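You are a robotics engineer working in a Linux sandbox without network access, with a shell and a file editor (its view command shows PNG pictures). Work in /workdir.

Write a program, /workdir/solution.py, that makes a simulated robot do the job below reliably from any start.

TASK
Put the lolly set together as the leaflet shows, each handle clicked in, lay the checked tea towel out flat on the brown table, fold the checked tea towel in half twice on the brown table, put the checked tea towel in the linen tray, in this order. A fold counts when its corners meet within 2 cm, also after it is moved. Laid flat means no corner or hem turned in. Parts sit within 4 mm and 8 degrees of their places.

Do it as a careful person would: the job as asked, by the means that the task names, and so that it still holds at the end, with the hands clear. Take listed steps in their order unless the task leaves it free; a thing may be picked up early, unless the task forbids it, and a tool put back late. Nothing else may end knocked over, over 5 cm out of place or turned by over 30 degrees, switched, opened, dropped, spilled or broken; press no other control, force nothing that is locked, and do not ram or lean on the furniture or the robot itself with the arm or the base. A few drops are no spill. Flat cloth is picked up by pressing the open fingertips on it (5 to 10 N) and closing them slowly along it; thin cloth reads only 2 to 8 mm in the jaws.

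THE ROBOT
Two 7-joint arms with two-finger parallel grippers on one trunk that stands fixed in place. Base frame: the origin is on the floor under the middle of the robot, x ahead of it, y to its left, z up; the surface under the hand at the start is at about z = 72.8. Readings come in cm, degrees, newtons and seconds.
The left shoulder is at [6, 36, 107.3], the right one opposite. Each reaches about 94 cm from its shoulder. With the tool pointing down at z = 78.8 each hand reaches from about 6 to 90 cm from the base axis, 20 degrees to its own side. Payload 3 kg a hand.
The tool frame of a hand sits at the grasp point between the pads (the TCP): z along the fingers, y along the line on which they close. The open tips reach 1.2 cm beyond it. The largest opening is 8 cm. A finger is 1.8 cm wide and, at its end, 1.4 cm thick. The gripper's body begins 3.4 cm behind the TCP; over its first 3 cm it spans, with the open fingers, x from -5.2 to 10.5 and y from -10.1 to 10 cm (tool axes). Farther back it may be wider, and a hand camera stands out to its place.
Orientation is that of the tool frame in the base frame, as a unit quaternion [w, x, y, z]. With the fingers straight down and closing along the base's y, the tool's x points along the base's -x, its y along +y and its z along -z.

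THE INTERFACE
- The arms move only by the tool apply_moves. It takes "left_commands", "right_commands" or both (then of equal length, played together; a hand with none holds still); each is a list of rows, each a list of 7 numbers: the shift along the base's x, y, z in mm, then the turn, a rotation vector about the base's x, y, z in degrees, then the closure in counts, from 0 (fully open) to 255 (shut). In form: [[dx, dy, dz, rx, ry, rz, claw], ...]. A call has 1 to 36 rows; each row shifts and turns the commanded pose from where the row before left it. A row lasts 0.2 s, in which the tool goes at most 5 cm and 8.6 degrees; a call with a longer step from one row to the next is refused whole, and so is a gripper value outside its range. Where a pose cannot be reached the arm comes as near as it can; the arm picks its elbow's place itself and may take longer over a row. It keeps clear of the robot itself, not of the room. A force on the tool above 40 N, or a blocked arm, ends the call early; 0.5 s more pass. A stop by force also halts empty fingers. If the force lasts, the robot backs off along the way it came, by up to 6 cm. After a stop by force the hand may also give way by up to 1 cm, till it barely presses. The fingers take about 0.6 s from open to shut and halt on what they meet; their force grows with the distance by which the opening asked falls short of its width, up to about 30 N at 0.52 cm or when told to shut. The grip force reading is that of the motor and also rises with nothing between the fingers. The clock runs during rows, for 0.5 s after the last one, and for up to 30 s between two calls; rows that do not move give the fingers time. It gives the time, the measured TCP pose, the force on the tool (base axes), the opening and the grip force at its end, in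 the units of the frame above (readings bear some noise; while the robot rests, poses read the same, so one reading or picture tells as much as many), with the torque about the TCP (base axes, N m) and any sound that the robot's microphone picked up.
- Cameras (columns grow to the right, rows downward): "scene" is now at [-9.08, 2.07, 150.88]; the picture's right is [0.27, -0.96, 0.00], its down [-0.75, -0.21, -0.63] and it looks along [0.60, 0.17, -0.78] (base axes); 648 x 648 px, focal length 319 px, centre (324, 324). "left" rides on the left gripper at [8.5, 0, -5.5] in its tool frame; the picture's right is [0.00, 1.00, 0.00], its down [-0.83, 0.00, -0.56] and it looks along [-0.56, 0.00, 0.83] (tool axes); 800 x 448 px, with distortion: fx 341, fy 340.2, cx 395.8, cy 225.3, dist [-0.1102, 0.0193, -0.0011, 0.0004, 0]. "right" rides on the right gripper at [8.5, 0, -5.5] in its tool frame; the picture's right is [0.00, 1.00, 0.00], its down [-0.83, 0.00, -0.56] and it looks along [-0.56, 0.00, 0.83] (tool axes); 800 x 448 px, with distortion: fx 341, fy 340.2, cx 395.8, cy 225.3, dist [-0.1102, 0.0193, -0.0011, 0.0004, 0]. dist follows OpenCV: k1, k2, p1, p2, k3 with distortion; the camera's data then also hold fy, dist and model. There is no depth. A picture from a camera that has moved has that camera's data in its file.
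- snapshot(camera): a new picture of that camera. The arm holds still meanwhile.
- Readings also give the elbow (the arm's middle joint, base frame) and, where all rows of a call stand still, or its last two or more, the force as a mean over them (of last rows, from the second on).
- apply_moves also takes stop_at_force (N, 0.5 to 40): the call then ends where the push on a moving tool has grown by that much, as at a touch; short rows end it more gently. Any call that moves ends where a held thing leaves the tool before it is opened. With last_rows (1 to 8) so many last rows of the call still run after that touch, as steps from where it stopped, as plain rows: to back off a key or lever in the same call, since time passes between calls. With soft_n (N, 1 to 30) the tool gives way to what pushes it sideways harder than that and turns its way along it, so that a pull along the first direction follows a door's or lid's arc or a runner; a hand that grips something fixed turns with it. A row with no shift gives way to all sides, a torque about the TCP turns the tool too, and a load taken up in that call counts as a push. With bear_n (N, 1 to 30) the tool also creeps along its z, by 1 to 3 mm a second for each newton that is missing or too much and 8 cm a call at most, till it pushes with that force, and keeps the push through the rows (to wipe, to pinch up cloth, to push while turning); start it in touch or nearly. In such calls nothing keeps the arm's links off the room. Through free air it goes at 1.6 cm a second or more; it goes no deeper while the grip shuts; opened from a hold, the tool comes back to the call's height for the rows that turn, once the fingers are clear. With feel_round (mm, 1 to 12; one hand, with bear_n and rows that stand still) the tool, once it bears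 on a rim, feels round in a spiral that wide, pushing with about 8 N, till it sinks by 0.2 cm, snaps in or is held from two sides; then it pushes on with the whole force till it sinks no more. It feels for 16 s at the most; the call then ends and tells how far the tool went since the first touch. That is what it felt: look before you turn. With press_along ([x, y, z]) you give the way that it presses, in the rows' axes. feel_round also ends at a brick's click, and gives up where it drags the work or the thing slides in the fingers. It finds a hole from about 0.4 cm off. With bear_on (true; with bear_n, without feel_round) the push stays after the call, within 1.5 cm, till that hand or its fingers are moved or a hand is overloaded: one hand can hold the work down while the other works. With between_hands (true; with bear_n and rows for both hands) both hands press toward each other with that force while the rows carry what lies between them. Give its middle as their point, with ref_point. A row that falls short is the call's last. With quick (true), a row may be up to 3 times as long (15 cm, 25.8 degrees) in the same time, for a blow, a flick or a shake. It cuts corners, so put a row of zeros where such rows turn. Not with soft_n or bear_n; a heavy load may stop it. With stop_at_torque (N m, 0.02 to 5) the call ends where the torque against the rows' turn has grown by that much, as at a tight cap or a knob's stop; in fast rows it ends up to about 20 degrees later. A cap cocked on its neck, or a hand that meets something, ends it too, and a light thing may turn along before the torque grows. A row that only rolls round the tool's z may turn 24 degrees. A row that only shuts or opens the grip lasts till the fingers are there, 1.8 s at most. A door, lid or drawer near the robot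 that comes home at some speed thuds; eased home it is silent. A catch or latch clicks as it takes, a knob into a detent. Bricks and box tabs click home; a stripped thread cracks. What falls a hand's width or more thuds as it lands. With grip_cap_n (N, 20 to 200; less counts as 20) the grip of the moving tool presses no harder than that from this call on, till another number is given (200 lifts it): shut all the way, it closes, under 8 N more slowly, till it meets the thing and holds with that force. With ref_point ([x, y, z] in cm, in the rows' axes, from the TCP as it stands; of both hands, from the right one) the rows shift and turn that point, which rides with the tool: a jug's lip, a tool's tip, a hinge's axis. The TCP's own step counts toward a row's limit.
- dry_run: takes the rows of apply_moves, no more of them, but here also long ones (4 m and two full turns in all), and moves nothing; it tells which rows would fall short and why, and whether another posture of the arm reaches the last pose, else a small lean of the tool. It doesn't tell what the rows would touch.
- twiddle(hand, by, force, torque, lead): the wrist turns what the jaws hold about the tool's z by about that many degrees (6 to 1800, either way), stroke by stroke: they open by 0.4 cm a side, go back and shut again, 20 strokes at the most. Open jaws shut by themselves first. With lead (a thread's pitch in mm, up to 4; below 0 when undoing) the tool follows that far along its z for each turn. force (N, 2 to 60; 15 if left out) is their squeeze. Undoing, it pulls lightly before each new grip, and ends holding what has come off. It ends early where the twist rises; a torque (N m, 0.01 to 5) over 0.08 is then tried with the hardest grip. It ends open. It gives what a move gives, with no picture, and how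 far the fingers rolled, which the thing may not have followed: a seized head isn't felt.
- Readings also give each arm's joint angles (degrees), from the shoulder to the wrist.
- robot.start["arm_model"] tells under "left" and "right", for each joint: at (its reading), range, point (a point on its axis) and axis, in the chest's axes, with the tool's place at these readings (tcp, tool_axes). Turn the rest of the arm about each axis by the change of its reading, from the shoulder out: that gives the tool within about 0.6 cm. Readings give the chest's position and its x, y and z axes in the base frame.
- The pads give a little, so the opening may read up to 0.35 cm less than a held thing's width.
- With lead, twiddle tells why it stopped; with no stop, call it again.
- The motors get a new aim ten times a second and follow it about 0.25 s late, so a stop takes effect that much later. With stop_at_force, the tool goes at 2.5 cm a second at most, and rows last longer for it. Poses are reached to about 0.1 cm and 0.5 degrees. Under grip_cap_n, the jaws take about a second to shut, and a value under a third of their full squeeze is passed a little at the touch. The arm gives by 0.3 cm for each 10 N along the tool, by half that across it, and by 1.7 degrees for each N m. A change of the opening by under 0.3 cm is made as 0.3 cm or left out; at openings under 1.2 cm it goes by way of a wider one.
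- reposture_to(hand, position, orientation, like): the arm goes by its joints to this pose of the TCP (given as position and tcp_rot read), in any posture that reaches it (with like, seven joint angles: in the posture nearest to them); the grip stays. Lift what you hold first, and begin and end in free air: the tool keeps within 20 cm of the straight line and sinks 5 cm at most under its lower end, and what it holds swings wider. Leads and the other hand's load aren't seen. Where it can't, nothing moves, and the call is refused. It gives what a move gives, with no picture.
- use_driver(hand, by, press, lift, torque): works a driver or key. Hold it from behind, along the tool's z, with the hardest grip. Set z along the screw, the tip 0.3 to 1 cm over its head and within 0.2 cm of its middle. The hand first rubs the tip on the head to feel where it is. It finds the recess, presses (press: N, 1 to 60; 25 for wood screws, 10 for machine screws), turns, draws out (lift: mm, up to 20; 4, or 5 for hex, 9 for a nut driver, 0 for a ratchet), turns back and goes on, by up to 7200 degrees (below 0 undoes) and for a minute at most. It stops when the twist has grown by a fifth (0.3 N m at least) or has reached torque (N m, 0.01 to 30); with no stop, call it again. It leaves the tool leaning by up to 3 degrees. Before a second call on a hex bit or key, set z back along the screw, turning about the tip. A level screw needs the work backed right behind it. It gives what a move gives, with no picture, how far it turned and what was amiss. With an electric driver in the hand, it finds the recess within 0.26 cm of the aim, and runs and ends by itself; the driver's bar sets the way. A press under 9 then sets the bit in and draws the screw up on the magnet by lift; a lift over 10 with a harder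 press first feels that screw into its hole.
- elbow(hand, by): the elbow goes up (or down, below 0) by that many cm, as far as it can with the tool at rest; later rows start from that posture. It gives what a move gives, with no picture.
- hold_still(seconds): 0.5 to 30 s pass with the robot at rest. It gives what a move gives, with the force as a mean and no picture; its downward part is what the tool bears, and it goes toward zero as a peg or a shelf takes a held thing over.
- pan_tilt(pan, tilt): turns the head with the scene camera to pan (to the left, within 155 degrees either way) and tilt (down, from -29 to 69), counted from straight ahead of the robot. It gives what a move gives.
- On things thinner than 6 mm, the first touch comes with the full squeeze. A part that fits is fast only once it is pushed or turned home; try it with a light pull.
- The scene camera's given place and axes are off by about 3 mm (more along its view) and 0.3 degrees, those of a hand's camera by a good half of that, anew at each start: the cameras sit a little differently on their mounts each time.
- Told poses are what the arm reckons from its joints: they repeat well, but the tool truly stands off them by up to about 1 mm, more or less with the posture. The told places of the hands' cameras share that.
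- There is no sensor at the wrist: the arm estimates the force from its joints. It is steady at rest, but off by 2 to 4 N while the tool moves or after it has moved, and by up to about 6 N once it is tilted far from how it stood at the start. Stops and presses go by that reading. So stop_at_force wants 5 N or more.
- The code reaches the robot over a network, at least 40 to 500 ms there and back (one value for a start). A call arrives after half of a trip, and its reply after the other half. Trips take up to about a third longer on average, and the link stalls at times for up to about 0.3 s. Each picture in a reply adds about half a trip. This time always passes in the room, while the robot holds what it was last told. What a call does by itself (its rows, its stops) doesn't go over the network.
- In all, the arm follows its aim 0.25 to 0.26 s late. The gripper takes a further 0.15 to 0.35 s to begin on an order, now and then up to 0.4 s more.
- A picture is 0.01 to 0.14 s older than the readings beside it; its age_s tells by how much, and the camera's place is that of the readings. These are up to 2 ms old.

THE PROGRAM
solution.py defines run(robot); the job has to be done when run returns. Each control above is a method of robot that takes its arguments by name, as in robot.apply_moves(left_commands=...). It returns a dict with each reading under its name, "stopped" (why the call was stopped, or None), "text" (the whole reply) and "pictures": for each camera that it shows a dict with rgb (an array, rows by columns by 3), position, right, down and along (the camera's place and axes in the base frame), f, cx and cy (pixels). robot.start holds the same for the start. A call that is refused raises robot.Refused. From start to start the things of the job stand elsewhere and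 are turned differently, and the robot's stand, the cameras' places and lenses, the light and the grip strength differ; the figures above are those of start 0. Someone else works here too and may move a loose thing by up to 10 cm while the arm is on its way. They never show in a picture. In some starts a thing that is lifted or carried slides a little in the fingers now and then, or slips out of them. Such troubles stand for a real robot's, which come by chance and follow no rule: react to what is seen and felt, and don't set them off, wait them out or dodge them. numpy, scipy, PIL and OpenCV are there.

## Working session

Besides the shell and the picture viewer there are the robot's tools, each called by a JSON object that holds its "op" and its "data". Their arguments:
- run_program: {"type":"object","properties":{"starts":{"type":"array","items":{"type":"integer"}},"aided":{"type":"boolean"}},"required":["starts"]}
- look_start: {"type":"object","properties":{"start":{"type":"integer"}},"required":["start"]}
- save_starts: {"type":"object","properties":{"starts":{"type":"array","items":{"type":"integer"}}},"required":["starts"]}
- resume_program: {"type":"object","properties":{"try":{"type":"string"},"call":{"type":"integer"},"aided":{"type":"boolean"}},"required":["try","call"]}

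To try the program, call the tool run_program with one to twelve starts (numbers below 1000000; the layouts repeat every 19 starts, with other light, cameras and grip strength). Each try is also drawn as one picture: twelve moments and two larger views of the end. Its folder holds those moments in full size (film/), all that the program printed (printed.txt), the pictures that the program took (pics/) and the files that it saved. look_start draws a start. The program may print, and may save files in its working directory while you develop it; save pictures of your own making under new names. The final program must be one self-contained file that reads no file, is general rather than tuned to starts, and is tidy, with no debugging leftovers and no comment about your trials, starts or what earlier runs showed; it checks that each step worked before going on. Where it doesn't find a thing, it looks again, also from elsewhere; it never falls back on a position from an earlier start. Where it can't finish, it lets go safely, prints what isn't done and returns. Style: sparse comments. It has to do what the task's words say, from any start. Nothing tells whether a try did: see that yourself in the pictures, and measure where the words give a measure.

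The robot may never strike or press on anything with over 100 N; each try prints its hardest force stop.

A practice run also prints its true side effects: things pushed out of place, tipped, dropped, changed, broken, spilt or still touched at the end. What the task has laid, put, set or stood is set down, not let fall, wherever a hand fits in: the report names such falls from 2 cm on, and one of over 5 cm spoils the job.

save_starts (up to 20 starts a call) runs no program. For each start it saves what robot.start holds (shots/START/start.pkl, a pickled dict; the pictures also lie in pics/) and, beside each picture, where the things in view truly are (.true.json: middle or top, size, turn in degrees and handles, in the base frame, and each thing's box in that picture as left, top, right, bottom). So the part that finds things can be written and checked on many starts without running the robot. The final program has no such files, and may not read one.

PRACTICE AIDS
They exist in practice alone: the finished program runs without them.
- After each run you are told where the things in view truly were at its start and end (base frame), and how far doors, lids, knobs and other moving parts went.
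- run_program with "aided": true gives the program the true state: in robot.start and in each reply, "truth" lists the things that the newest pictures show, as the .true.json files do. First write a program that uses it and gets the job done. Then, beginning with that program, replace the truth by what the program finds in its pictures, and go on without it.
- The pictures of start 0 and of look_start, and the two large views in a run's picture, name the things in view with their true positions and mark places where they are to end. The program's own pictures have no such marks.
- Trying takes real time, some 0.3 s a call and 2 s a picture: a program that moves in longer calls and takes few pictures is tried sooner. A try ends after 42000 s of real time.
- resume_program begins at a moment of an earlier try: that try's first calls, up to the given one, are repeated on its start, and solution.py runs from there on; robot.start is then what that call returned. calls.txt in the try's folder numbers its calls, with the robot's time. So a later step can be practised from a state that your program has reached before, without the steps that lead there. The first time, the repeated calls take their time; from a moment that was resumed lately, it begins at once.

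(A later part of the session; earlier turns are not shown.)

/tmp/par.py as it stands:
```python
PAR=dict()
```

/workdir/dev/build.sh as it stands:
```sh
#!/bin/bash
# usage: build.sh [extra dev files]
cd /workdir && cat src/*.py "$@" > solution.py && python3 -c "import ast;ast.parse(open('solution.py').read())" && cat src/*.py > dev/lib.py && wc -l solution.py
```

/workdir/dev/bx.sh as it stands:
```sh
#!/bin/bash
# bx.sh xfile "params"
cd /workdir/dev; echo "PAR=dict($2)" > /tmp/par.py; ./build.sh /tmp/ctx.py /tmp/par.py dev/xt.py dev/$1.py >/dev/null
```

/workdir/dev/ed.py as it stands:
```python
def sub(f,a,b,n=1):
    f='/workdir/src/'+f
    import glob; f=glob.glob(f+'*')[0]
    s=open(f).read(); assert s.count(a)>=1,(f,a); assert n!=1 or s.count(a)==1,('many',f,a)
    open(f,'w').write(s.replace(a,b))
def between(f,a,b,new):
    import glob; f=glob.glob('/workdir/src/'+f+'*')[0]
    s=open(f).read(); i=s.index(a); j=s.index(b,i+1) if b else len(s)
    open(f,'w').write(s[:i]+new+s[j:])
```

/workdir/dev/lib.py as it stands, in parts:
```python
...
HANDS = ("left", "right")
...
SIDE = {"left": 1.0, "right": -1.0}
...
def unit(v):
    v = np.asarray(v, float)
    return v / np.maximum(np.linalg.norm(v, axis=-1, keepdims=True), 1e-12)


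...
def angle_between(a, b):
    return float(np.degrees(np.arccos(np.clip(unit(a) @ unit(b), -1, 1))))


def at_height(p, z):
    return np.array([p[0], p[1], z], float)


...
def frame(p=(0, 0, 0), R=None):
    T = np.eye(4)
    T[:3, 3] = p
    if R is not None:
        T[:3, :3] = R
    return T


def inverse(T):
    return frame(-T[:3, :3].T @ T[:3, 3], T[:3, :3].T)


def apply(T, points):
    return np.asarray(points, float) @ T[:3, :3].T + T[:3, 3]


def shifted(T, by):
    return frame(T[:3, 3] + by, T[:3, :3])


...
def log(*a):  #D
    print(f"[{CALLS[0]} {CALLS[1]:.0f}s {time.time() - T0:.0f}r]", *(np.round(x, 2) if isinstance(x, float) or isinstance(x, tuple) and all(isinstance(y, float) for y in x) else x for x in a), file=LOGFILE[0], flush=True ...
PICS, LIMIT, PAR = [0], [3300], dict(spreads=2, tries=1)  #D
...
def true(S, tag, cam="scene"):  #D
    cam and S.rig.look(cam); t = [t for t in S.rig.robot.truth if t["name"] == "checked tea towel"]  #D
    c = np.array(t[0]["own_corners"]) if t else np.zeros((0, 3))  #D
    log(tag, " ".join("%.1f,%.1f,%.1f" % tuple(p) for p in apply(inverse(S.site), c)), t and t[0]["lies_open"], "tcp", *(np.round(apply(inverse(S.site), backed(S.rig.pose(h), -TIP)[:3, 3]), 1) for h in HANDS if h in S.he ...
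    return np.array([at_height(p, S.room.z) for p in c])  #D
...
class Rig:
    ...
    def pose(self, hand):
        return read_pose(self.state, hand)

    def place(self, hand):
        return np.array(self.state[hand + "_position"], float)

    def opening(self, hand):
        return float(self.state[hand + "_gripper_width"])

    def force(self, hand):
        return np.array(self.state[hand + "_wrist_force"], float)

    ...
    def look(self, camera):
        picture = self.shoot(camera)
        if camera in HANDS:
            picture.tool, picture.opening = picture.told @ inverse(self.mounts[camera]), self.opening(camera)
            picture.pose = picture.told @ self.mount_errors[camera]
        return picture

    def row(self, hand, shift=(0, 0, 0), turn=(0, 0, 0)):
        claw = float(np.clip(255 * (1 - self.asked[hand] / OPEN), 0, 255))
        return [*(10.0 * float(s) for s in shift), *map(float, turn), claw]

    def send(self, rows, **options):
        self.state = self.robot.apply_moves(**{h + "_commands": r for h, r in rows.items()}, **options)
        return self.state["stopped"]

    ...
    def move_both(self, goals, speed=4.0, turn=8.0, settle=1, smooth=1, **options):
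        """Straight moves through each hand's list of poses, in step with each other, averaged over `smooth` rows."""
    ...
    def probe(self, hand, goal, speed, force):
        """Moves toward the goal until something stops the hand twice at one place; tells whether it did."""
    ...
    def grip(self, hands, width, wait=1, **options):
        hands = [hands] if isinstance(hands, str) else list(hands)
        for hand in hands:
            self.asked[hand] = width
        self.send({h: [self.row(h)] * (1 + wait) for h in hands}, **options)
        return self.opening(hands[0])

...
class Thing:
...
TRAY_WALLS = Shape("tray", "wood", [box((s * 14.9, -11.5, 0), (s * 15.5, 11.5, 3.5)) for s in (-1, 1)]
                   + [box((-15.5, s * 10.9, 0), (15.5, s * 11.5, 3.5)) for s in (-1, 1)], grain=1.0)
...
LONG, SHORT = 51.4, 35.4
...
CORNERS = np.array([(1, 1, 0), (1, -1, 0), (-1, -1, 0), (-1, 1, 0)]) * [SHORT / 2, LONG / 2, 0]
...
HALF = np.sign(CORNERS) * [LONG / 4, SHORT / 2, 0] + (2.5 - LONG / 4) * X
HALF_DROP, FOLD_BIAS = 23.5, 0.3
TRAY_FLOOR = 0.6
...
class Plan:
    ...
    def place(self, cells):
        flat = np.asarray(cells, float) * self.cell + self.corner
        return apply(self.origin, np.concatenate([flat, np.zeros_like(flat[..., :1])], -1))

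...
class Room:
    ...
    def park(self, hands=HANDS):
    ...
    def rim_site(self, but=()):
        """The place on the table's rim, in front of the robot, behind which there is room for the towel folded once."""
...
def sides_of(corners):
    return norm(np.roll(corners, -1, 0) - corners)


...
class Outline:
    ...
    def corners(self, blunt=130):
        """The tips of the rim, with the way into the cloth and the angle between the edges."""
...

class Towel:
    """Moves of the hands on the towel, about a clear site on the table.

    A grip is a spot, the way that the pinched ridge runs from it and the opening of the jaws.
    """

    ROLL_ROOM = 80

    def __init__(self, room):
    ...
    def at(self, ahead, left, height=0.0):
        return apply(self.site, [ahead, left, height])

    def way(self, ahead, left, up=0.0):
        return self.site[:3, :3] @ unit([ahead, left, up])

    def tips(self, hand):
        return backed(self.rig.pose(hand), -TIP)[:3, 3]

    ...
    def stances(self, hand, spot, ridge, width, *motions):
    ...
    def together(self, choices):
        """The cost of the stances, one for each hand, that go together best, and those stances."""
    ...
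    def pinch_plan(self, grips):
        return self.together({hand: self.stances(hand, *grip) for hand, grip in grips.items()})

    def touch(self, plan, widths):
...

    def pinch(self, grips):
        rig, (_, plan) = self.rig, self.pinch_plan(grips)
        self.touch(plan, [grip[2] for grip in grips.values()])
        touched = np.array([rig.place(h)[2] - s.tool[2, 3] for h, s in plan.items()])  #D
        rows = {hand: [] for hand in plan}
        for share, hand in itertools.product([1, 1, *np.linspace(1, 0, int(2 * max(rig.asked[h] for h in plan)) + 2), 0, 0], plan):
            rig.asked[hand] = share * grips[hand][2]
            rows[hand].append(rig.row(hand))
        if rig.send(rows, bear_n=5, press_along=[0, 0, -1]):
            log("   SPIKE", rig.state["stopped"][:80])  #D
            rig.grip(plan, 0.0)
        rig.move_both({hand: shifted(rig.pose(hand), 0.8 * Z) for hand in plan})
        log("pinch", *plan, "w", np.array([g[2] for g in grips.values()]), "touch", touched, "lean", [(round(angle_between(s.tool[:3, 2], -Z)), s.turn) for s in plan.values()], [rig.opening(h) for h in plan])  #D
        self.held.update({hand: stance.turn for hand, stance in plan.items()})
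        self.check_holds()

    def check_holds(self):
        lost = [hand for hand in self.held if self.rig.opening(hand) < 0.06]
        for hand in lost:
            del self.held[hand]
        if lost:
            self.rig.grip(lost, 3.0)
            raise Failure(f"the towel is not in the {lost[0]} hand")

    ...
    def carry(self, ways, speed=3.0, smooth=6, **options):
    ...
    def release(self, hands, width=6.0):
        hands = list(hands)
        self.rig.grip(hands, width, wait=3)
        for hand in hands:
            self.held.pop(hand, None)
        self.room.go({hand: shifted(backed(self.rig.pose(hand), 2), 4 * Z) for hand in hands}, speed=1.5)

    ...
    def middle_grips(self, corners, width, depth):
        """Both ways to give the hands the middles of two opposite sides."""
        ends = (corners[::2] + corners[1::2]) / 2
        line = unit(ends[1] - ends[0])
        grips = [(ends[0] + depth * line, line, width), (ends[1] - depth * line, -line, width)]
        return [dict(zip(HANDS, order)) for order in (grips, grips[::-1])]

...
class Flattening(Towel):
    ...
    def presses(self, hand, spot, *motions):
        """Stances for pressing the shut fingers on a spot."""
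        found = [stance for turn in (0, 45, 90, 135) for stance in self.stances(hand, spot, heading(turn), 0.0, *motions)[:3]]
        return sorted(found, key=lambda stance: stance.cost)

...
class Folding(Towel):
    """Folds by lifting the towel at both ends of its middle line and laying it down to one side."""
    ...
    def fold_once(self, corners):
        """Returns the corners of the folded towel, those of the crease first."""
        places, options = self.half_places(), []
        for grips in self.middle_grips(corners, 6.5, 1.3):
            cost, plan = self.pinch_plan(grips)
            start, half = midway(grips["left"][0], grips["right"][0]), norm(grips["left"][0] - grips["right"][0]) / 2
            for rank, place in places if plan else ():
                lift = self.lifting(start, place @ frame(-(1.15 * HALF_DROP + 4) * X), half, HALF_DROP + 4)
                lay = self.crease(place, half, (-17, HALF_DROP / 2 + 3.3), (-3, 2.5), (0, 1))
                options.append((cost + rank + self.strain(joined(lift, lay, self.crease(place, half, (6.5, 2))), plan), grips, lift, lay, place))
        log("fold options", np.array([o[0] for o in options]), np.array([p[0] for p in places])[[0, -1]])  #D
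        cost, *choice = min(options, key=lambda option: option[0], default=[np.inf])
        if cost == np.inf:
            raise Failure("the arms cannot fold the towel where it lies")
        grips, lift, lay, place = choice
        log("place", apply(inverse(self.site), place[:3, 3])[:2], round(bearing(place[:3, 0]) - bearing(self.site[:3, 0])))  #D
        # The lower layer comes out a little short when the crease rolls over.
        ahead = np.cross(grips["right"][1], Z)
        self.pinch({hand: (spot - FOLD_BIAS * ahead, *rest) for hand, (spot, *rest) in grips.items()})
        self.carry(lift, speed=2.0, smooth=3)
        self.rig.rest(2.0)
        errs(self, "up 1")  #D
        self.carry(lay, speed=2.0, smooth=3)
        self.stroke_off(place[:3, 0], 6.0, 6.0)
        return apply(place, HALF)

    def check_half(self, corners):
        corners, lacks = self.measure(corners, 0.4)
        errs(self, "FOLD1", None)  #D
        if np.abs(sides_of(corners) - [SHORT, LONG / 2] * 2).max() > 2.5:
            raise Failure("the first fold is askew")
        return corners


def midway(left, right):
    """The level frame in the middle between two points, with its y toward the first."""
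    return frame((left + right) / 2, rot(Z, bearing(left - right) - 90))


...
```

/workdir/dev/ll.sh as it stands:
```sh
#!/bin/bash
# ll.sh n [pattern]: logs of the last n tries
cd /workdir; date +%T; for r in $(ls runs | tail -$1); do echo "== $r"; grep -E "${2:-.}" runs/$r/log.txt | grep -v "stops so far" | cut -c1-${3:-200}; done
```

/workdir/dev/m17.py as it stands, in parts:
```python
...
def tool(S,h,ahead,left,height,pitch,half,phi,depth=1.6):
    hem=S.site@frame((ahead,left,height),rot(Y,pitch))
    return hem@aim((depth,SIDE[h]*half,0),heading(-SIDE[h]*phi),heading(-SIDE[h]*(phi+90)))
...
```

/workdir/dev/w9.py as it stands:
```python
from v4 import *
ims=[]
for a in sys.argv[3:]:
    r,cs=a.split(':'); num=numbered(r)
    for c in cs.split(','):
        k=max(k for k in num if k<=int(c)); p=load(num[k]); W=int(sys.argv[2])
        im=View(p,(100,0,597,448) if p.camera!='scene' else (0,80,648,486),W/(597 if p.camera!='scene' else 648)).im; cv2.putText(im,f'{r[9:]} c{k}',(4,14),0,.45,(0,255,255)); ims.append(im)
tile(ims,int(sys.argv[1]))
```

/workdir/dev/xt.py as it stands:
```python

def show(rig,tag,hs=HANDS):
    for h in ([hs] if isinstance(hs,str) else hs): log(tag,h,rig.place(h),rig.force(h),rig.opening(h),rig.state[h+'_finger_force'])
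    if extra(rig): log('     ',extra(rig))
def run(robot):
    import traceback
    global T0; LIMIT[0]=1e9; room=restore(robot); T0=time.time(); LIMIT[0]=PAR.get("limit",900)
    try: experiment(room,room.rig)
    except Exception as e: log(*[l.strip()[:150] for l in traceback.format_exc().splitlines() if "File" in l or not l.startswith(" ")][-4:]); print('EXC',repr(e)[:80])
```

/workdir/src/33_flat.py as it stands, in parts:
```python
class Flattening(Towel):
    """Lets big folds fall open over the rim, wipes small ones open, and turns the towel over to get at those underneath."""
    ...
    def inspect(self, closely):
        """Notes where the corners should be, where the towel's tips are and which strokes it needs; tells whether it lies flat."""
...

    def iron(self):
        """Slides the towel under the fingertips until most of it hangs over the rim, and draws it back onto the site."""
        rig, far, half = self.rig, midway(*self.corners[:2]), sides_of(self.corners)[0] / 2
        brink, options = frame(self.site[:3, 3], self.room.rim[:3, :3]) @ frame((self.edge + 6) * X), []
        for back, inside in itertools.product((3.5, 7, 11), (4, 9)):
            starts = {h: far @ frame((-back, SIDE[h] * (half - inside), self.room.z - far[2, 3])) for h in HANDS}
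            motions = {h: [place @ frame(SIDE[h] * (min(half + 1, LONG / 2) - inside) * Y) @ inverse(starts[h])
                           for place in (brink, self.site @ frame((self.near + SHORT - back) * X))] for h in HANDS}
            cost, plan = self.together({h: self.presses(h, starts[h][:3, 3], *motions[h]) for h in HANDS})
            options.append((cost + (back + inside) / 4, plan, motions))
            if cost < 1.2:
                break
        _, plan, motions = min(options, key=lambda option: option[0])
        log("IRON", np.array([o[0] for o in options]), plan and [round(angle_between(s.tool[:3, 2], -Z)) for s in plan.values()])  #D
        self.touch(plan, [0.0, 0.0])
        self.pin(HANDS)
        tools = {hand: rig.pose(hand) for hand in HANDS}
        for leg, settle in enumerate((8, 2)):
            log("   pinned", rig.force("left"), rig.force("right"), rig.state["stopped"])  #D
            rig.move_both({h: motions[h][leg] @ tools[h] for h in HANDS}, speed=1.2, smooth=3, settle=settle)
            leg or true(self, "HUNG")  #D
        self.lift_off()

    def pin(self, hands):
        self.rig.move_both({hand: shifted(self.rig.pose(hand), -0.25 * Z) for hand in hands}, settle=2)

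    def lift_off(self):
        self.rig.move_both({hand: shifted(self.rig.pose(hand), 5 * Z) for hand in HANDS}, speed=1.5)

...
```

View /workdir/dev/a.png

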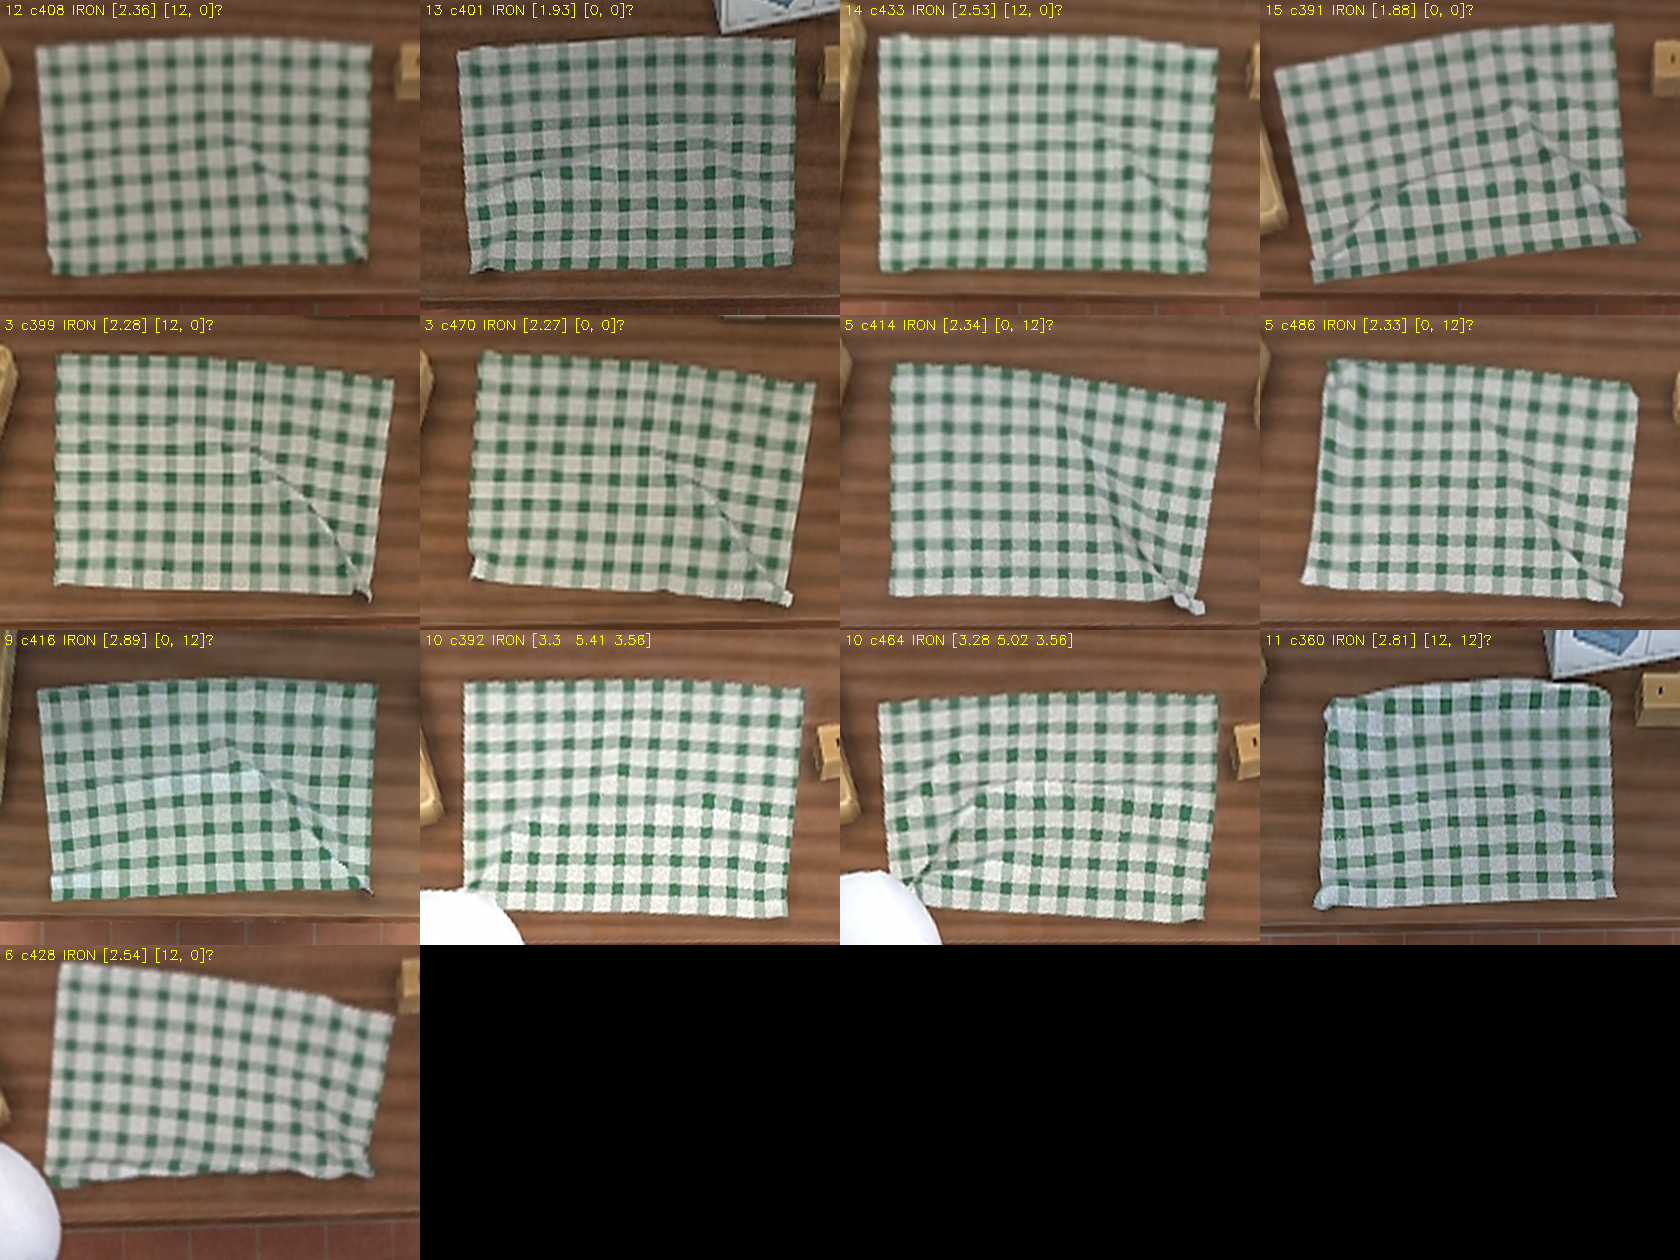

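```bash
cd /workdir/dev && cp ../src/33_flat.py ../old/33_flat_099.py && cat > e.py <<'E'
from ed import *
between('32','    def pinch(self, grips):','    def check_holds','''    def pinch(self, grips, way=np.zeros(3)):
        """Pinches up ridges; with a way, only the rear fingers bear on the cloth and move, so that none can slip unnoticed."""
        rig, (_, plan) = self.rig, self.pinch_plan(grips)
        for stance in (plan or {}).values():
            stance.tool = heeled(stance.tool, way)
        self.touch(plan, [grip[2] for grip in grips.values()])
        touched = np.array([rig.place(h)[2] - s.tool[2, 3] for h, s in plan.items()])  #D
        self.work_on_cloth(plan, 0.0, way)
        rig.move_both({hand: shifted(rig.pose(hand), 0.8 * Z) for hand in plan})
        log("pinch", *plan, "w", np.array([g[2] for g in grips.values()]), "touch", touched, "lean", [(round(angle_between(s.tool[:3, 2], -Z)), s.turn) for s in plan.values()], [rig.opening(h) for h in plan])  #D
        self.held.update({hand: stance.turn for hand, stance in plan.items()})
        self.check_holds()

    def work_on_cloth(self, hands, width, way):
        """Brings the jaws slowly to an opening while they bear on the cloth; the arms go a row behind them."""
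        rig, rows = self.rig, {hand: [] for hand in hands}
        count = int(2 * max(abs(rig.asked[hand] - width) for hand in hands)) + 2
        for hand in hands:
            widths = np.pad(np.linspace(rig.asked[hand], width, count), (4, 2), "edge")
            for step, rig.asked[hand] in zip(np.diff(widths), widths[2:]):
                rows[hand].append(rig.row(hand, -step / 2 * way))
        if rig.send(rows, bear_n=PAR.get("bear", 6), press_along=[0, 0, -1]):
            log("   SPIKE", rig.state["stopped"][:80])  #D
            rig.grip(hands, width)

''')
sub('32','''class Towel:''','''def heeled(tool, way):
    """The tool tipped a little, so that its rear finger stands lower."""
    return frame(tool[:3, 3], Rotation.from_rotvec(PAR.get("heel", 1.0) * np.cross(way, Z), degrees=True).as_matrix() @ tool[:3, :3])


class Towel:''')
sub('34','''        # The lower layer comes out a little short when the crease rolls over.
        ahead = np.cross(grips["right"][1], Z)
        self.pinch({hand: (spot - FOLD_BIAS * ahead, *rest) for hand, (spot, *rest) in grips.items()})
''','''        self.pinch(grips, np.cross(Z, grips["right"][1]))
''')
sub('12','HALF_DROP, FOLD_BIAS = 23.5, 0.3','HALF_DROP = 23.5')
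between('33','    def iron(self):','    def pin(','''    def iron(self):
        """Hangs the towel from a ridge along its far hem, draws it over the rim onto the site and spreads the ridge out again."""
        rig, far, width = self.rig, midway(*self.corners[:2]), PAR.get("w", 5.5)
        grips = {h: (corner + far[:3, :3] @ [-width / 2 - 2, -1.4 * SIDE[h], 0], -SIDE[h] * far[:3, 1], width)
                 for h, corner in zip(HANDS, self.corners)}
        self.pinch(grips, -far[:3, 0])
        end, half = self.near + SHORT - width - 2, LONG / 2 - 1.4
        self.carry(self.ridge(half - 0.3, (0, 16), (self.edge + 6, 33), (self.edge - 3, 35)), speed=2.5, smooth=3, settle=7)
        true(self, f"HUNG {rig.force('left')} {rig.force('right')}")  #D
        self.carry(self.ridge(half - 0.3, (self.edge - 3, 22), (self.edge + 14, 10), (end, 5)), speed=2.0, smooth=3)
        true(self, "DRAWN")  #D
        _, plan = self.together({h: [s for s in self.stances(h, self.at(end, SIDE[h] * half), self.way(0, -SIDE[h]), 0.0, frame(width / 2 * self.way(1, 0)))
                                     if s.turn == self.held[h]] for h in HANDS})
        rig.move_both({h: shifted(heeled(s.tool, -self.way(1, 0)), 1.5 * Z) for h, s in plan.items()}, speed=1.0, turn=5.0)
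        for hand in HANDS:
            rig.probe(hand, shifted(rig.pose(hand), -2.1 * Z), 0.16, 6)
        true(self, f"DOWN {[round(rig.place(h)[2] - s.tool[2, 3], 2) for h, s in plan.items()]}", "right")  #D
        self.held.clear()
        self.work_on_cloth(HANDS, width + PAR.get("more", 1.5), -self.way(1, 0))
        self.lift_off()

    def ridge(self, half, *stops):
        return {h: [(self.at(ahead, SIDE[h] * half, height), self.way(0, -SIDE[h])) for ahead, height in stops] for h in HANDS}

''')
E
python3 e.py; cat > y2.py <<'E'
def experiment(room,rig):
    S=Flattening(room); room.tray=Thing(TRAY_WALLS,room.tray.pose); rig.asked.update(left=0.0,right=0.0)
    def st(tag):
        log(tag, *(f"{h[0]} {apply(inverse(S.site), S.tips(h))} F{rig.force(h)}" for h in HANDS), (rig.state["stopped"] or "")[:90])
    for f,v,d in ((6,0.8,1),):
        x=apply(inverse(S.site), S.tips("left"))[0]; goal=S.edge+(6 if d<0 else 32)
        rig.move_both({h: shifted(rig.pose(h), (goal-x)*S.way(1,0)) for h in HANDS}, speed=v, settle=1, smooth=2, bear_n=f, press_along=[0,0,-1]); st(f"f{f} v{v} d{d}"); true(S,"T")
    S.lift_off(); S.inspect(False)
    S.iron(); S.inspect(True)
    F=Folding(room); room.rim=room.rim_site()
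    F.check_half(F.fold_once(S.corners))
E
./bx.sh y2 ""
```

```text
(no output)
```

{"op": "resume_program", "data": {"try": "099_start3", "call": 408, "aided": true}}

```text
start 3: the program ran to its end; ended at 990 s after 9 calls; force stops 1, the hardest at 67 N; side effects: none; picture: runs/102_start3/film.png
truly, at the start (base frame, cm): lolly stand middle [63.0, -27.6, 74.4], turned -85.0 degrees; filling funnel middle [51.0, -14.8, 75.0], turned -75.0 degrees; lolly mould middle [49.4, -27.3, 75.9], turned -84.0 degrees; lolly mould middle [51.5, -33.3, 75.9], turned -75.0 degrees; lolly mould middle [51.5, -40.9, 75.9], turned -77.0 degrees; lolly handle middle [61.5, -1.7, 73.9], turned 158.0 degrees; lolly handle middle [60.4, -46.4, 73.9], turned 132.0 degrees; lolly handle middle [71.0, -12.3, 73.9], turned -178.0 degrees; checked tea towel middle [54.2, 15.1, 74.5], its own corners [[47.0, 10.7, 73.2], [54.8, 3.4, 72.3], [64.9, 24.6, 72.3], [46.8, 21.0, 74.9]], 21% lying open; brown table top [71.8, 11.7, 72.3], turned -79.0 degrees; tray top [53.4, 56.0, 72.9], turned -96.0 degrees; drying block middle [75.9, -26.7, 73.8], turned -79.0 degrees
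truly, at the end (base frame, cm): lolly stand middle [63.0, -35.7, 74.4], turned -84.0 degrees; filling funnel middle [66.6, -35.3, 76.6], turned 61.0 degrees; lolly mould middle [60.8, -30.3, 76.7], turned 96.0 degrees; lolly mould middle [61.3, -35.8, 76.7], turned -84.0 degrees; lolly mould middle [61.8, -41.4, 76.7], turned -84.0 degrees; lolly handle middle [60.8, -30.3, 79.6], turned 96.0 degrees; lolly handle middle [61.8, -41.4, 79.6], turned 96.0 degrees; lolly handle middle [61.3, -35.8, 79.6], turned 96.0 degrees; checked tea towel middle [37.9, 6.1, 63.4], its own corners [[41.5, 33.1, 72.5], [31.1, 30.1, 47.2], [41.6, -19.0, 47.4], [51.7, -17.3, 72.4]], 33% lying open; brown table top [71.8, 11.7, 72.3], turned -79.0 degrees; tray top [53.4, 56.0, 72.9], turned -96.0 degrees
EXC Failure('the towel has not opened out')
```

```bash
cd /workdir/dev && ./ll.sh 1 . 260
```

```text
19:03:25
== 102_start3
[4 982s 4r] f6 v0.8 d1 l [-17.1   20.46   0.41] F[0.8 0.4 0.7] r [-14.34 -22.8    0.2 ] F[-0.6  1.1  0. ] stopped in row 4 (left hand): the force on the tool passed its limit at 67 N (the readings
[5 982s 5r] T -15.2,24.7,-0.0 -25.3,23.1,-25.0 -22.0,-27.2,-24.4 -11.5,-26.4,0.2 0.34 tcp
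[9 990s 13r] SHEET 0.30 51.4 11.2 lacks [0.43 0.2  0.   0.  ] sides [51.   10.86 50.43 10.35] at [-18.86  -1.29] 3 | -15.2,24.7,0.2 -25.9,23.1,-25.1 -21.9,-26.9,-24.9 -11.7,-26.6,0.1 0.33 tcp
[9 990s 13r] File "solution.py", line 2801, in run File "solution.py", line 2810, in experiment File "solution.py", line 2316, in inspect <run_path>.Failure: the towel has not opened out
```

```bash
cd /workdir/dev && cat > y2.py <<'E'
def experiment(room,rig):
    S=Flattening(room); room.tray=Thing(TRAY_WALLS,room.tray.pose); rig.asked.update(left=0.0,right=0.0)
    rig.move_both({h: shifted(rig.pose(h), 7*S.way(1,0)) for h in HANDS}, speed=0.8, settle=1, smooth=2, bear_n=3, press_along=[0,0,-1])
    S.lift_off(); S.inspect(False)
    S.iron(); S.inspect(True)
    F=Folding(room); room.rim=room.rim_site()
    F.check_half(F.fold_once(S.corners))
E
./bx.sh y2 ""
```

```text
(no output)
```

{"op": "resume_program", "data": {"try": "101_start3", "call": 423, "aided": true}}

```text
start 3: the program ran to its end; ended at 1140 s after 47 calls; force stops 0; side effects: du towel is still touched; picture: runs/103_start3/film.png
truly, at the start (base frame, cm): lolly stand middle [63.0, -27.6, 74.4], turned -85.0 degrees; filling funnel middle [51.0, -14.8, 75.0], turned -75.0 degrees; lolly mould middle [49.4, -27.3, 75.9], turned -84.0 degrees; lolly mould middle [51.5, -33.3, 75.9], turned -75.0 degrees; lolly mould middle [51.5, -40.9, 75.9], turned -77.0 degrees; lolly handle middle [61.5, -1.7, 73.9], turned 158.0 degrees; lolly handle middle [60.4, -46.4, 73.9], turned 132.0 degrees; lolly handle middle [71.0, -12.3, 73.9], turned -178.0 degrees; checked tea towel middle [54.2, 15.1, 74.5], its own corners [[47.0, 10.7, 73.2], [54.8, 3.4, 72.3], [64.9, 24.6,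 72.3], [46.8, 21.0, 74.9]], 21% lying open; brown table top [71.8, 11.7, 72.3], turned -79.0 degrees; tray top [53.4, 56.0, 72.9], turned -96.0 degrees; drying block middle [75.9, -26.7, 73.8], turned -79.0 degrees
truly, at the end (base frame, cm): lolly stand middle [63.0, -35.7, 74.4], turned -84.0 degrees; filling funnel middle [66.6, -35.3, 76.6], turned 61.0 degrees; lolly mould middle [60.8, -30.3, 76.7], turned 96.0 degrees; lolly mould middle [61.3, -35.8, 76.7], turned -84.0 degrees; lolly mould middle [61.8, -41.4, 76.7], turned -84.0 degrees; lolly handle middle [60.8, -30.3, 79.6], turned 96.0 degrees; lolly handle middle [61.8, -41.4, 79.6], turned 96.0 degrees; lolly handle middle [61.3, -35.8, 79.6], turned 96.0 degrees; checked tea towel middle [50.1, 15.8, 76.0], its own corners [[68.1, 28.6, 72.3], [32.5, 26.5, 72.3], [33.5, -0.8, 73.9], [68.3, 6.5, 72.6]], 47% lying open; brown table top [71.8, 11.7, 72.3], turned -79.0 degrees; tray top [53.4, 56.0, 72.9], turned -96.0 degrees; linen tray middle [53.4, 56.0, 74.0], turned -96.0 degrees
EXC Failure('the towel is not in the left hand')
```

```bash
cd /workdir/dev && ./ll.sh 1 . 260
```

```text
19:10:49
== 103_start3
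[8 1015s 19r] SHEET 1.01 51.4 36.7 lacks [0.16 0.36 0.54 0.59] sides [51.04 35.53 51.9  35.44] at [-2.29 -2.33] 4 | 14.3,24.7,0.1 -21.2,22.2,-0.0 -17.5,-29.1,-0.0 18.0,-26.3,0.1 1.0 tcp
[16 1038s 66r] pinch left right w [5.5 5.5] touch [0.23 0.21] lean [(1, 0), (1, 0)] [0.27, 0.26]
[18 1045s 93r] HUNG [ 0.4 -1.1 -2.3] [ 1.   2.1 -2.5] -25.6,25.7,31.6 -26.3,25.5,6.2 -27.4,-25.7,6.3 -25.8,-24.9,31.5 0.12 tcp [-26.6  24.1  35. ] [-26.6 -24.   35.1]
[20 1052s 123r] DRAWN 9.8,25.4,1.8 -19.5,25.6,-0.0 -19.4,-26.0,-0.0 8.4,-25.0,1.3 0.84 tcp [ 8.1 23.9  5.1] [  8.2 -24.    5. ]
[26 1064s 172r] DOWN [np.float64(0.21), np.float64(0.2)] 11.7,25.7,0.3 -19.5,25.6,-0.0 -19.4,-26.0,-0.0 11.8,-25.2,0.3 0.9 tcp [ 8.2 24.3  0.2] [  8.2 -24.3   0.2]
[31 1077s 204r] SHEET 1.00 51.6 36.6 lacks [0.32 0.   0.58 0.45] sides [50.32 35.67 51.94 35.58] at [-0.03 -0.08] 0 | 18.6,25.4,-0.0 -17.1,25.9,-0.0 -17.2,-25.8,-0.0 18.6,-25.1,0.3 0.99 tcp
[37 1093s 216r] measured 18.3,25.4 18.7,-25.2 -17.4,-25.8 -17.0,26.0 sides [50.59 36.17 51.78 35.22] lacks [0.03 0.13 0.47 0.39] | 18.6,25.4,-0.0 -17.1,25.9,-0.0 -17.2,-25.8,-0.0 18.6,-25.1,0.3 0.99 tcp
[37 1093s 232r] fold options [0.66 0.71 0.8  0.89 0.91 0.99 1.2  0.96 1.09 1.11 1.   1.12 2.42 2.48 2.57 2.58 2.68 2.75 2.88 2.73 2.86 2.8  2.78 2.89] [0.28 0.62]
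[37 1093s 232r] place [ 6.69 -4.85] -57
[45 1134s 281r] pinch left right w [6.5 6.5] touch [0.24 0.22] lean [(1, 0), (12, 0)] [0.19, 0.24]
[47 1139s 297r] File "solution.py", line 2477, in fold_once File "solution.py", line 2093, in carry File "solution.py", line 2061, in check_holds <run_path>.Failure: the towel is not in the left hand
```

```bash
cd /workdir/dev && python3 w9.py 3 520 103_start3:18,20,26,31,34,37; tail -12 ../runs/103_start3/calls.txt; ls ../runs/103_start3/film
```

```text
459 1093.4 s snapshot
460 1093.9 s snapshot
461 1116.1 s apply_moves
462 1118.5 s apply_moves
463 1121.4 s apply_moves
464 1123.1 s apply_moves
465 1125.8 s apply_moves
466 1127.3 s apply_moves
467 1132.5 s apply_moves
468 1133.6 s apply_moves
469 1137.8 s apply_moves
470 1139.3 s apply_moves
00_978s.png
01_1002s.png
02_1002s.png
03_1002s.png
04_1015s.png
05_1045s.png
06_1045s.png
07_1053s.png
08_1077s.png
09_1094s.png
10_1094s.png
11_1140s.png
```

View /workdir/dev/a.png

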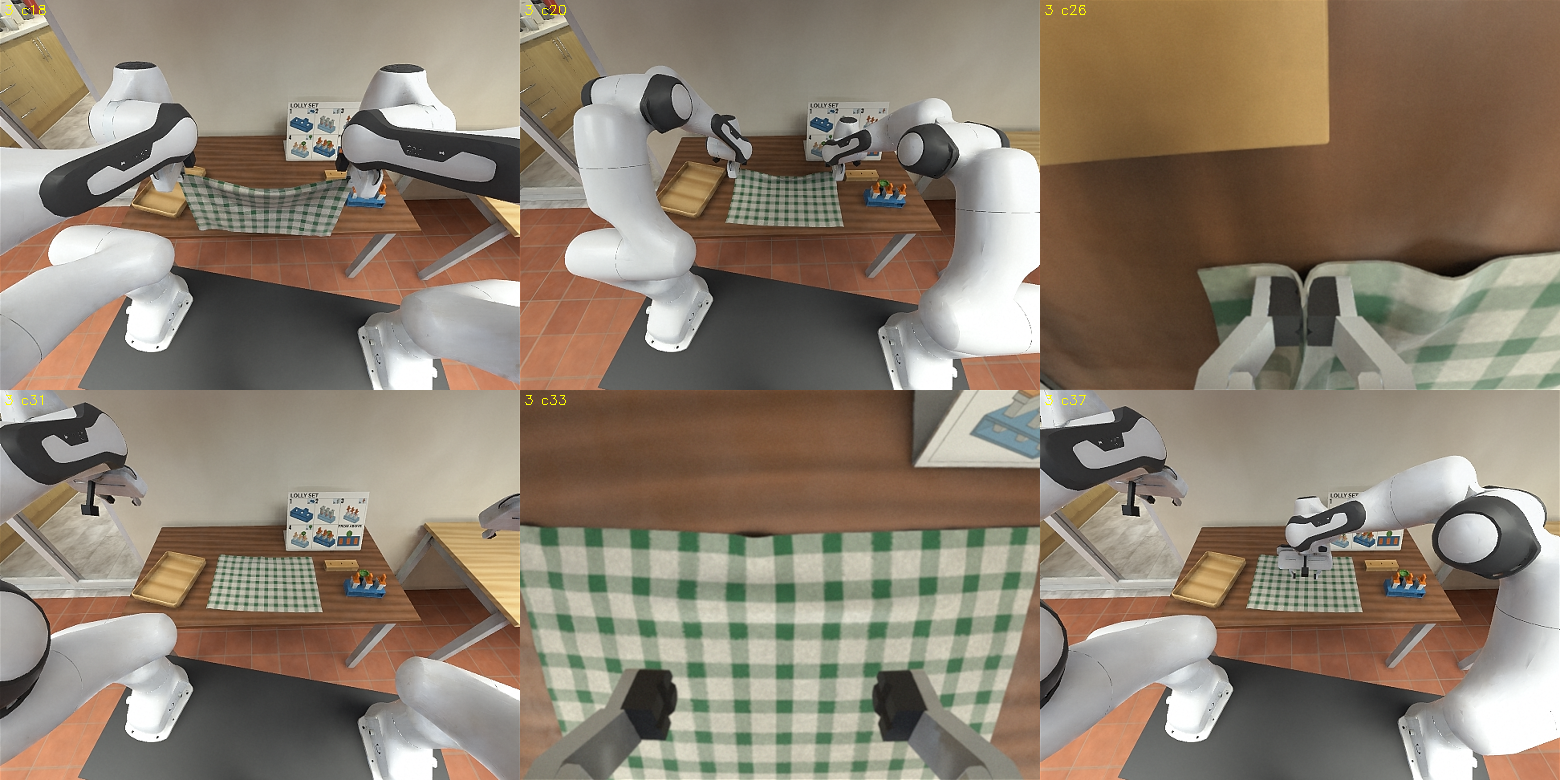

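```bash
cd /workdir/dev && cat > y3.py <<'E'
def experiment(room,rig):
    F=Folding(room); room.tray=Thing(TRAY_WALLS,room.tray.pose); room.rim=room.rim_site()
    def corners(cam="scene"):
        rig.look(cam); t=[t for t in rig.robot.truth if t["name"]=="checked tea towel"][0]
        c=np.array([at_height(p,room.z) for p in t["own_corners"]]); l=apply(inverse(F.site),c)
        return c[[np.argmax(l@s) for s in np.sign(CORNERS)]]
    for heel,bear,sign,order in PAR["sets"]:
        PAR.update(heel=heel,bear=bear)
        c=corners(); grips=F.middle_grips(c,6.5,1.5)[order]; way=sign*F.way(0,1)
        if sign: way=sign*unit(np.cross(Z,c[0]+c[1]-c[2]-c[3]))
        try: F.pinch(grips,way)
        except Failure as t: log(t); continue
        rig.look("left"); rig.look("right"); d=corners()
        m=(d-c)@F.way(0,1); log("MOVED",heel,bear,sign,order,m,"offsets",m[0]+m[1]-6.5*sign,m[2]+m[3]-6.5*sign)
        for hand in HANDS: rig.probe(hand, shifted(rig.pose(hand), -1.4 * Z), 0.16, 6)
        F.held.clear(); F.work_on_cloth(HANDS,7.0,way); rig.move_both({h: shifted(rig.pose(h), 5 * Z) for h in HANDS}, speed=1.5)
E
./bx.sh y3 "limit=1500,sets=[(1,6,1,0),(1,6,-1,0),(0,9,0,0),(0.5,6,1,0),(0.5,8,-1,0),(0,5,0,0),(2,6,1,0),(0,9,0,0)]"
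```

```text
(no output)
```

{"op": "resume_program", "data": {"try": "103_start3", "call": 460, "aided": true}}

```text
start 3: the program ran to its end; ended at 1384 s after 145 calls; force stops 0; side effects: none; picture: runs/104_start3/film.png
truly, at the start (base frame, cm): lolly stand middle [63.0, -27.6, 74.4], turned -85.0 degrees; filling funnel middle [51.0, -14.8, 75.0], turned -75.0 degrees; lolly mould middle [49.4, -27.3, 75.9], turned -84.0 degrees; lolly mould middle [51.5, -33.3, 75.9], turned -75.0 degrees; lolly mould middle [51.5, -40.9, 75.9], turned -77.0 degrees; lolly handle middle [61.5, -1.7, 73.9], turned 158.0 degrees; lolly handle middle [60.4, -46.4, 73.9], turned 132.0 degrees; lolly handle middle [71.0, -12.3, 73.9], turned -178.0 degrees; checked tea towel middle [54.2, 15.1, 74.5], its own corners [[47.0, 10.7, 73.2], [54.8, 3.4, 72.3], [64.9, 24.6, 72.3], [46.8, 21.0, 74.9]], 21% lying open; brown table top [71.8, 11.7, 72.3], turned -79.0 degrees; tray top [53.4, 56.0, 72.9], turned -96.0 degrees; drying block middle [75.9, -26.7, 73.8], turned -79.0 degrees
truly, at the end (base frame, cm): lolly stand middle [63.0, -35.7, 74.4], turned -84.0 degrees; checked tea towel middle [60.8, 11.3, 72.7], its own corners [[77.6, 31.9, 72.3], [42.9, 30.2, 72.3], [42.0, -5.6, 72.7], [77.1, -9.2, 72.7]], 75% lying open; brown table top [71.8, 11.7, 72.3], turned -79.0 degrees; tray top [53.4, 56.0, 72.9], turned -96.0 degrees; lolly set leaflet middle [97.6, -16.6, 85.5], turned -80.0 degrees; drying block middle [75.9, -26.7, 73.8], turned -79.0 degrees
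```

```bash
cd /workdir/dev && ./ll.sh 1 . 200
```

```text
19:28:56
== 104_start3
[12 1121s 51r] pinch left right w [6.5 6.5] touch [0.25 0.23] lean [(1, 0), (12, 0)] [0.2, 0.29]
[15 1121s 55r] MOVED 1 6 1 0 [-0.14  6.13  5.51  0.06] offsets -0.51 -0.93
[30 1154s 138r] pinch left right w [6.5 6.5] touch [0.27 0.22] lean [(1, 0), (12, 0)] [0.34, 0.27]
[33 1154s 142r] MOVED 1 6 -1 0 [-5.97  0.    0.   -6.34] offsets 0.53 0.16
[48 1193s 225r] pinch left right w [6.5 6.5] touch [0.22 0.3 ] lean [(0, 0), (0, 0)] [0.39, 0.26]
[51 1193s 230r] MOVED 0 9 0 0 [-2.46 -0.51  2.02  0.86] offsets -2.97 2.88
[65 1225s 310r] pinch left right w [6.5 6.5] touch [0.21 0.19] lean [(0, 0), (12, 0)] [0.32, 0.27]
[68 1225s 315r] MOVED 0.5 6 1 0 [0.2  1.04 2.36 0.13] offsets -5.27 -4.01
[83 1259s 405r] pinch left right w [6.5 6.5] touch [0.25 0.1 ] lean [(0, 0), (12, 0)] [0.34, 0.39]
[86 1259s 410r] MOVED 0.5 8 -1 0 [-5.82 -0.5   0.28 -6.13] offsets 0.19 0.66
[101 1298s 546r] pinch left right w [6.5 6.5] touch [0.2 0.1] lean [(0, 0), (12, 0)] [0.27, 0.24]
[104 1298s 551r] MOVED 0 5 0 0 [-2.42 -0.1   0.11 -3.07] offsets -2.52 -2.96
[119 1332s 666r] pinch left right w [6.5 6.5] touch [0.39 0.13] lean [(2, 0), (12, 0)] [0.26, 0.27]
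[122 1332s 672r] MOVED 2 6 1 0 [ 0.34  2.56  0.77 -0.22] offsets -3.6 -5.96
[137 1371s 781r] pinch left right w [6.5 6.5] touch [0.3  0.04] lean [(0, 0), (12, 0)] [0.27, 0.42]
[140 1371s 787r] MOVED 0 9 0 0 [-3.36  1.7   2.85 -2.77] offsets -1.66 0.09
```

```bash
cd /workdir/dev && python3 w9.py 4 400 104_start3:13,14,15,20,31,32,33,38,49,50,51,56; ls ../runs/104_start3/pics | head -5
```

```text
519_scene.json
519_scene.png
520_scene.json
520_scene.png
521_left.json
```

View /workdir/dev/a.png

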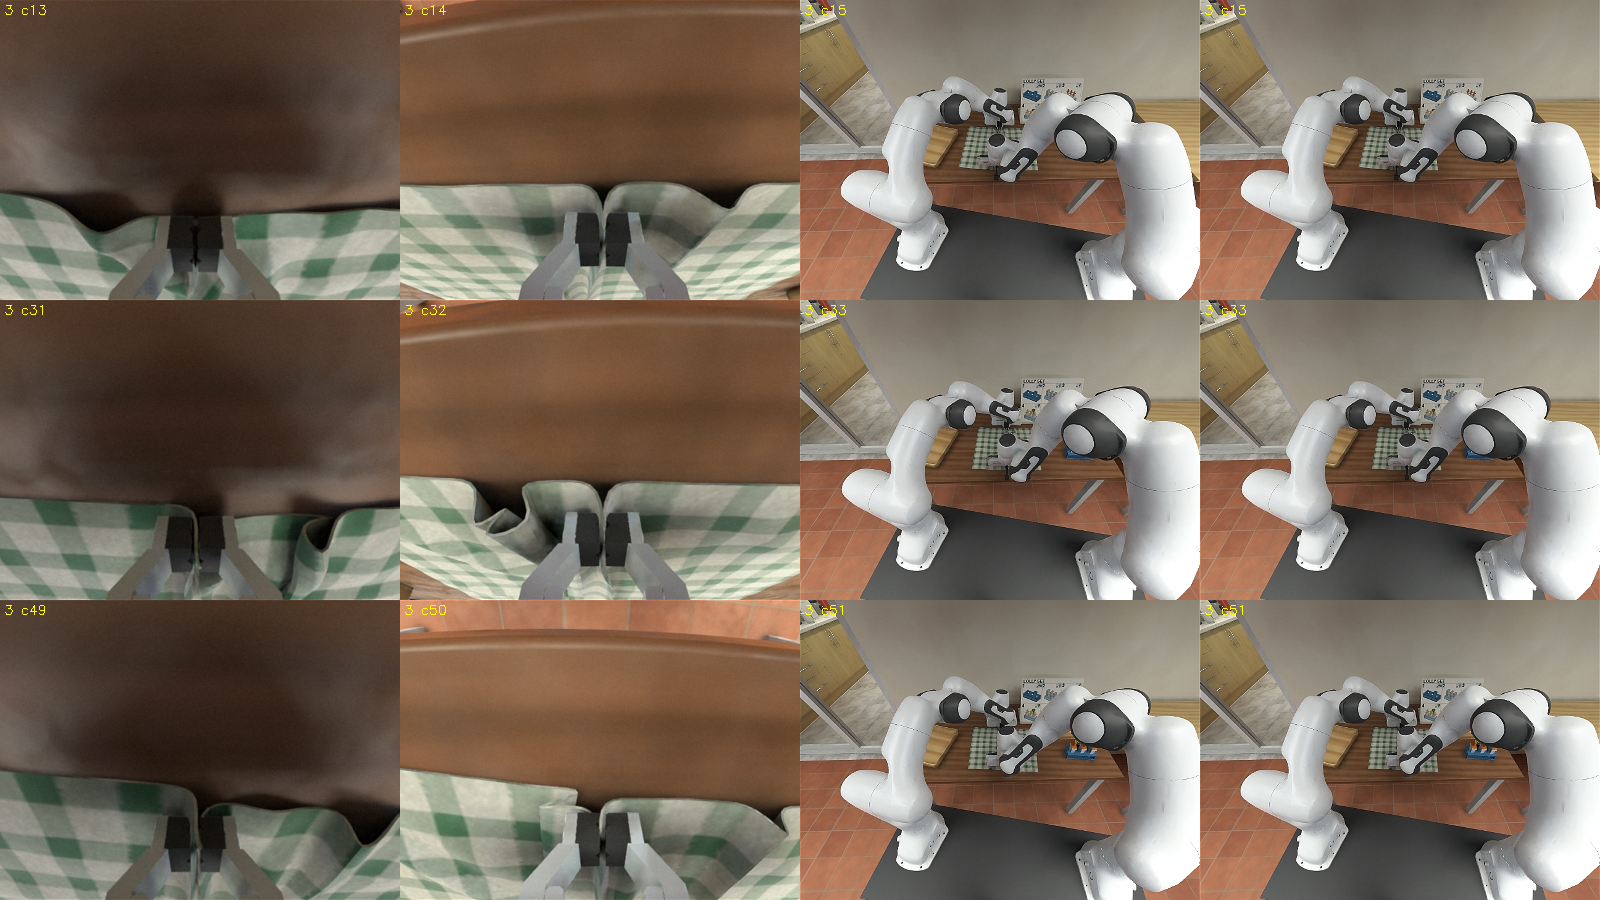

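```bash
cd /workdir/dev && cat > y3.py <<'E'
def experiment(room,rig):
    F=Flattening(room); room.tray=Thing(TRAY_WALLS,room.tray.pose); room.rim=room.rim_site()
    def corners(cam="scene"):
        rig.look(cam); t=[t for t in rig.robot.truth if t["name"]=="checked tea towel"][0]
        c=np.array([at_height(p,room.z) for p in t["own_corners"]]); l=apply(inverse(F.site),c)
        return c[[np.argmax(l@s) for s in np.sign(CORNERS)]]
    for deep,bear,order in PAR["sets"]:
        c=corners(); grips=F.middle_grips(c,6.5,1.6)[order]; _,plan=F.pinch_plan(grips)
        def st(tag): log("  ",tag, *(f"{h[0]} z {rig.place(h)[2]-plan[h].tool[2,3]:.2f} heel {np.degrees(rig.pose(h)[2,1]):.2f} F {rig.force(h)[2]} T {np.array(rig.state[h+'_wrist_torque'])@rig.pose(h)[:3,0]:.2f} w {rig.opening(h)}" for h in HANDS), (rig.state["stopped"] or "")[:60])
        F.touch(plan,[6.5,6.5]); st("touch")
        if deep: rig.move_both({h: shifted(rig.pose(h), -deep * Z) for h in HANDS}, settle=2); st("pin")
        rows={h:[] for h in HANDS}
        for w in [6.5]*(2 if bear else 0)+list(np.linspace(6.5,0,15))+[0,0]:
            for h in HANDS: rig.asked[h]=w; rows[h].append(rig.row(h))
        rig.send(rows,**(dict(bear_n=bear,press_along=[0,0,-1]) if bear else {})); st("shut")
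        rig.move_both({h: shifted(rig.pose(h), 9 * Z) for h in HANDS}, speed=1.5); rig.look("left"); rig.look("right")
        d=corners(); far,near=(HANDS if order==0 else HANDS[::-1])
        log("OFFSETS",deep,bear,order,round((d[0]+d[1]-2*F.tips(far))@unit(d[0]-d[1]),2),round((d[2]+d[3]-2*F.tips(near))@unit(d[3]-d[2]),2),sides_of(d))
        rig.move_both({h: shifted(rig.pose(h), -8 * Z) for h in HANDS}, speed=1.5); F.release(HANDS); room.park()
        c=corners(); mids={"left":(c[0]+c[3])/2,"right":(c[1]+c[2])/2}
        for ahead in (9,-9):
            c=corners(); k=0 if ahead>0 else 2; gain=(LONG-sides_of(c)[k])/2
            spots={h:mids[h]+ahead*F.way(1,0)-4*F.way(0,SIDE[h]) for h in HANDS}
            F.touch(F.together({h:F.presses(h,spots[h]) for h in HANDS})[1],[0,0])
            rig.move_both({h: shifted(rig.pose(h), gain*F.way(0,SIDE[h])) for h in HANDS}, speed=1.0); F.lift_off()
        log("restored",sides_of(corners()))
E
./bx.sh y3 "limit=1500,sets=[(0.25,0,0),(0,5,0),(0.25,0,1),(0,5,1),(0.35,0,0)]"
```

```text
(no output)
```

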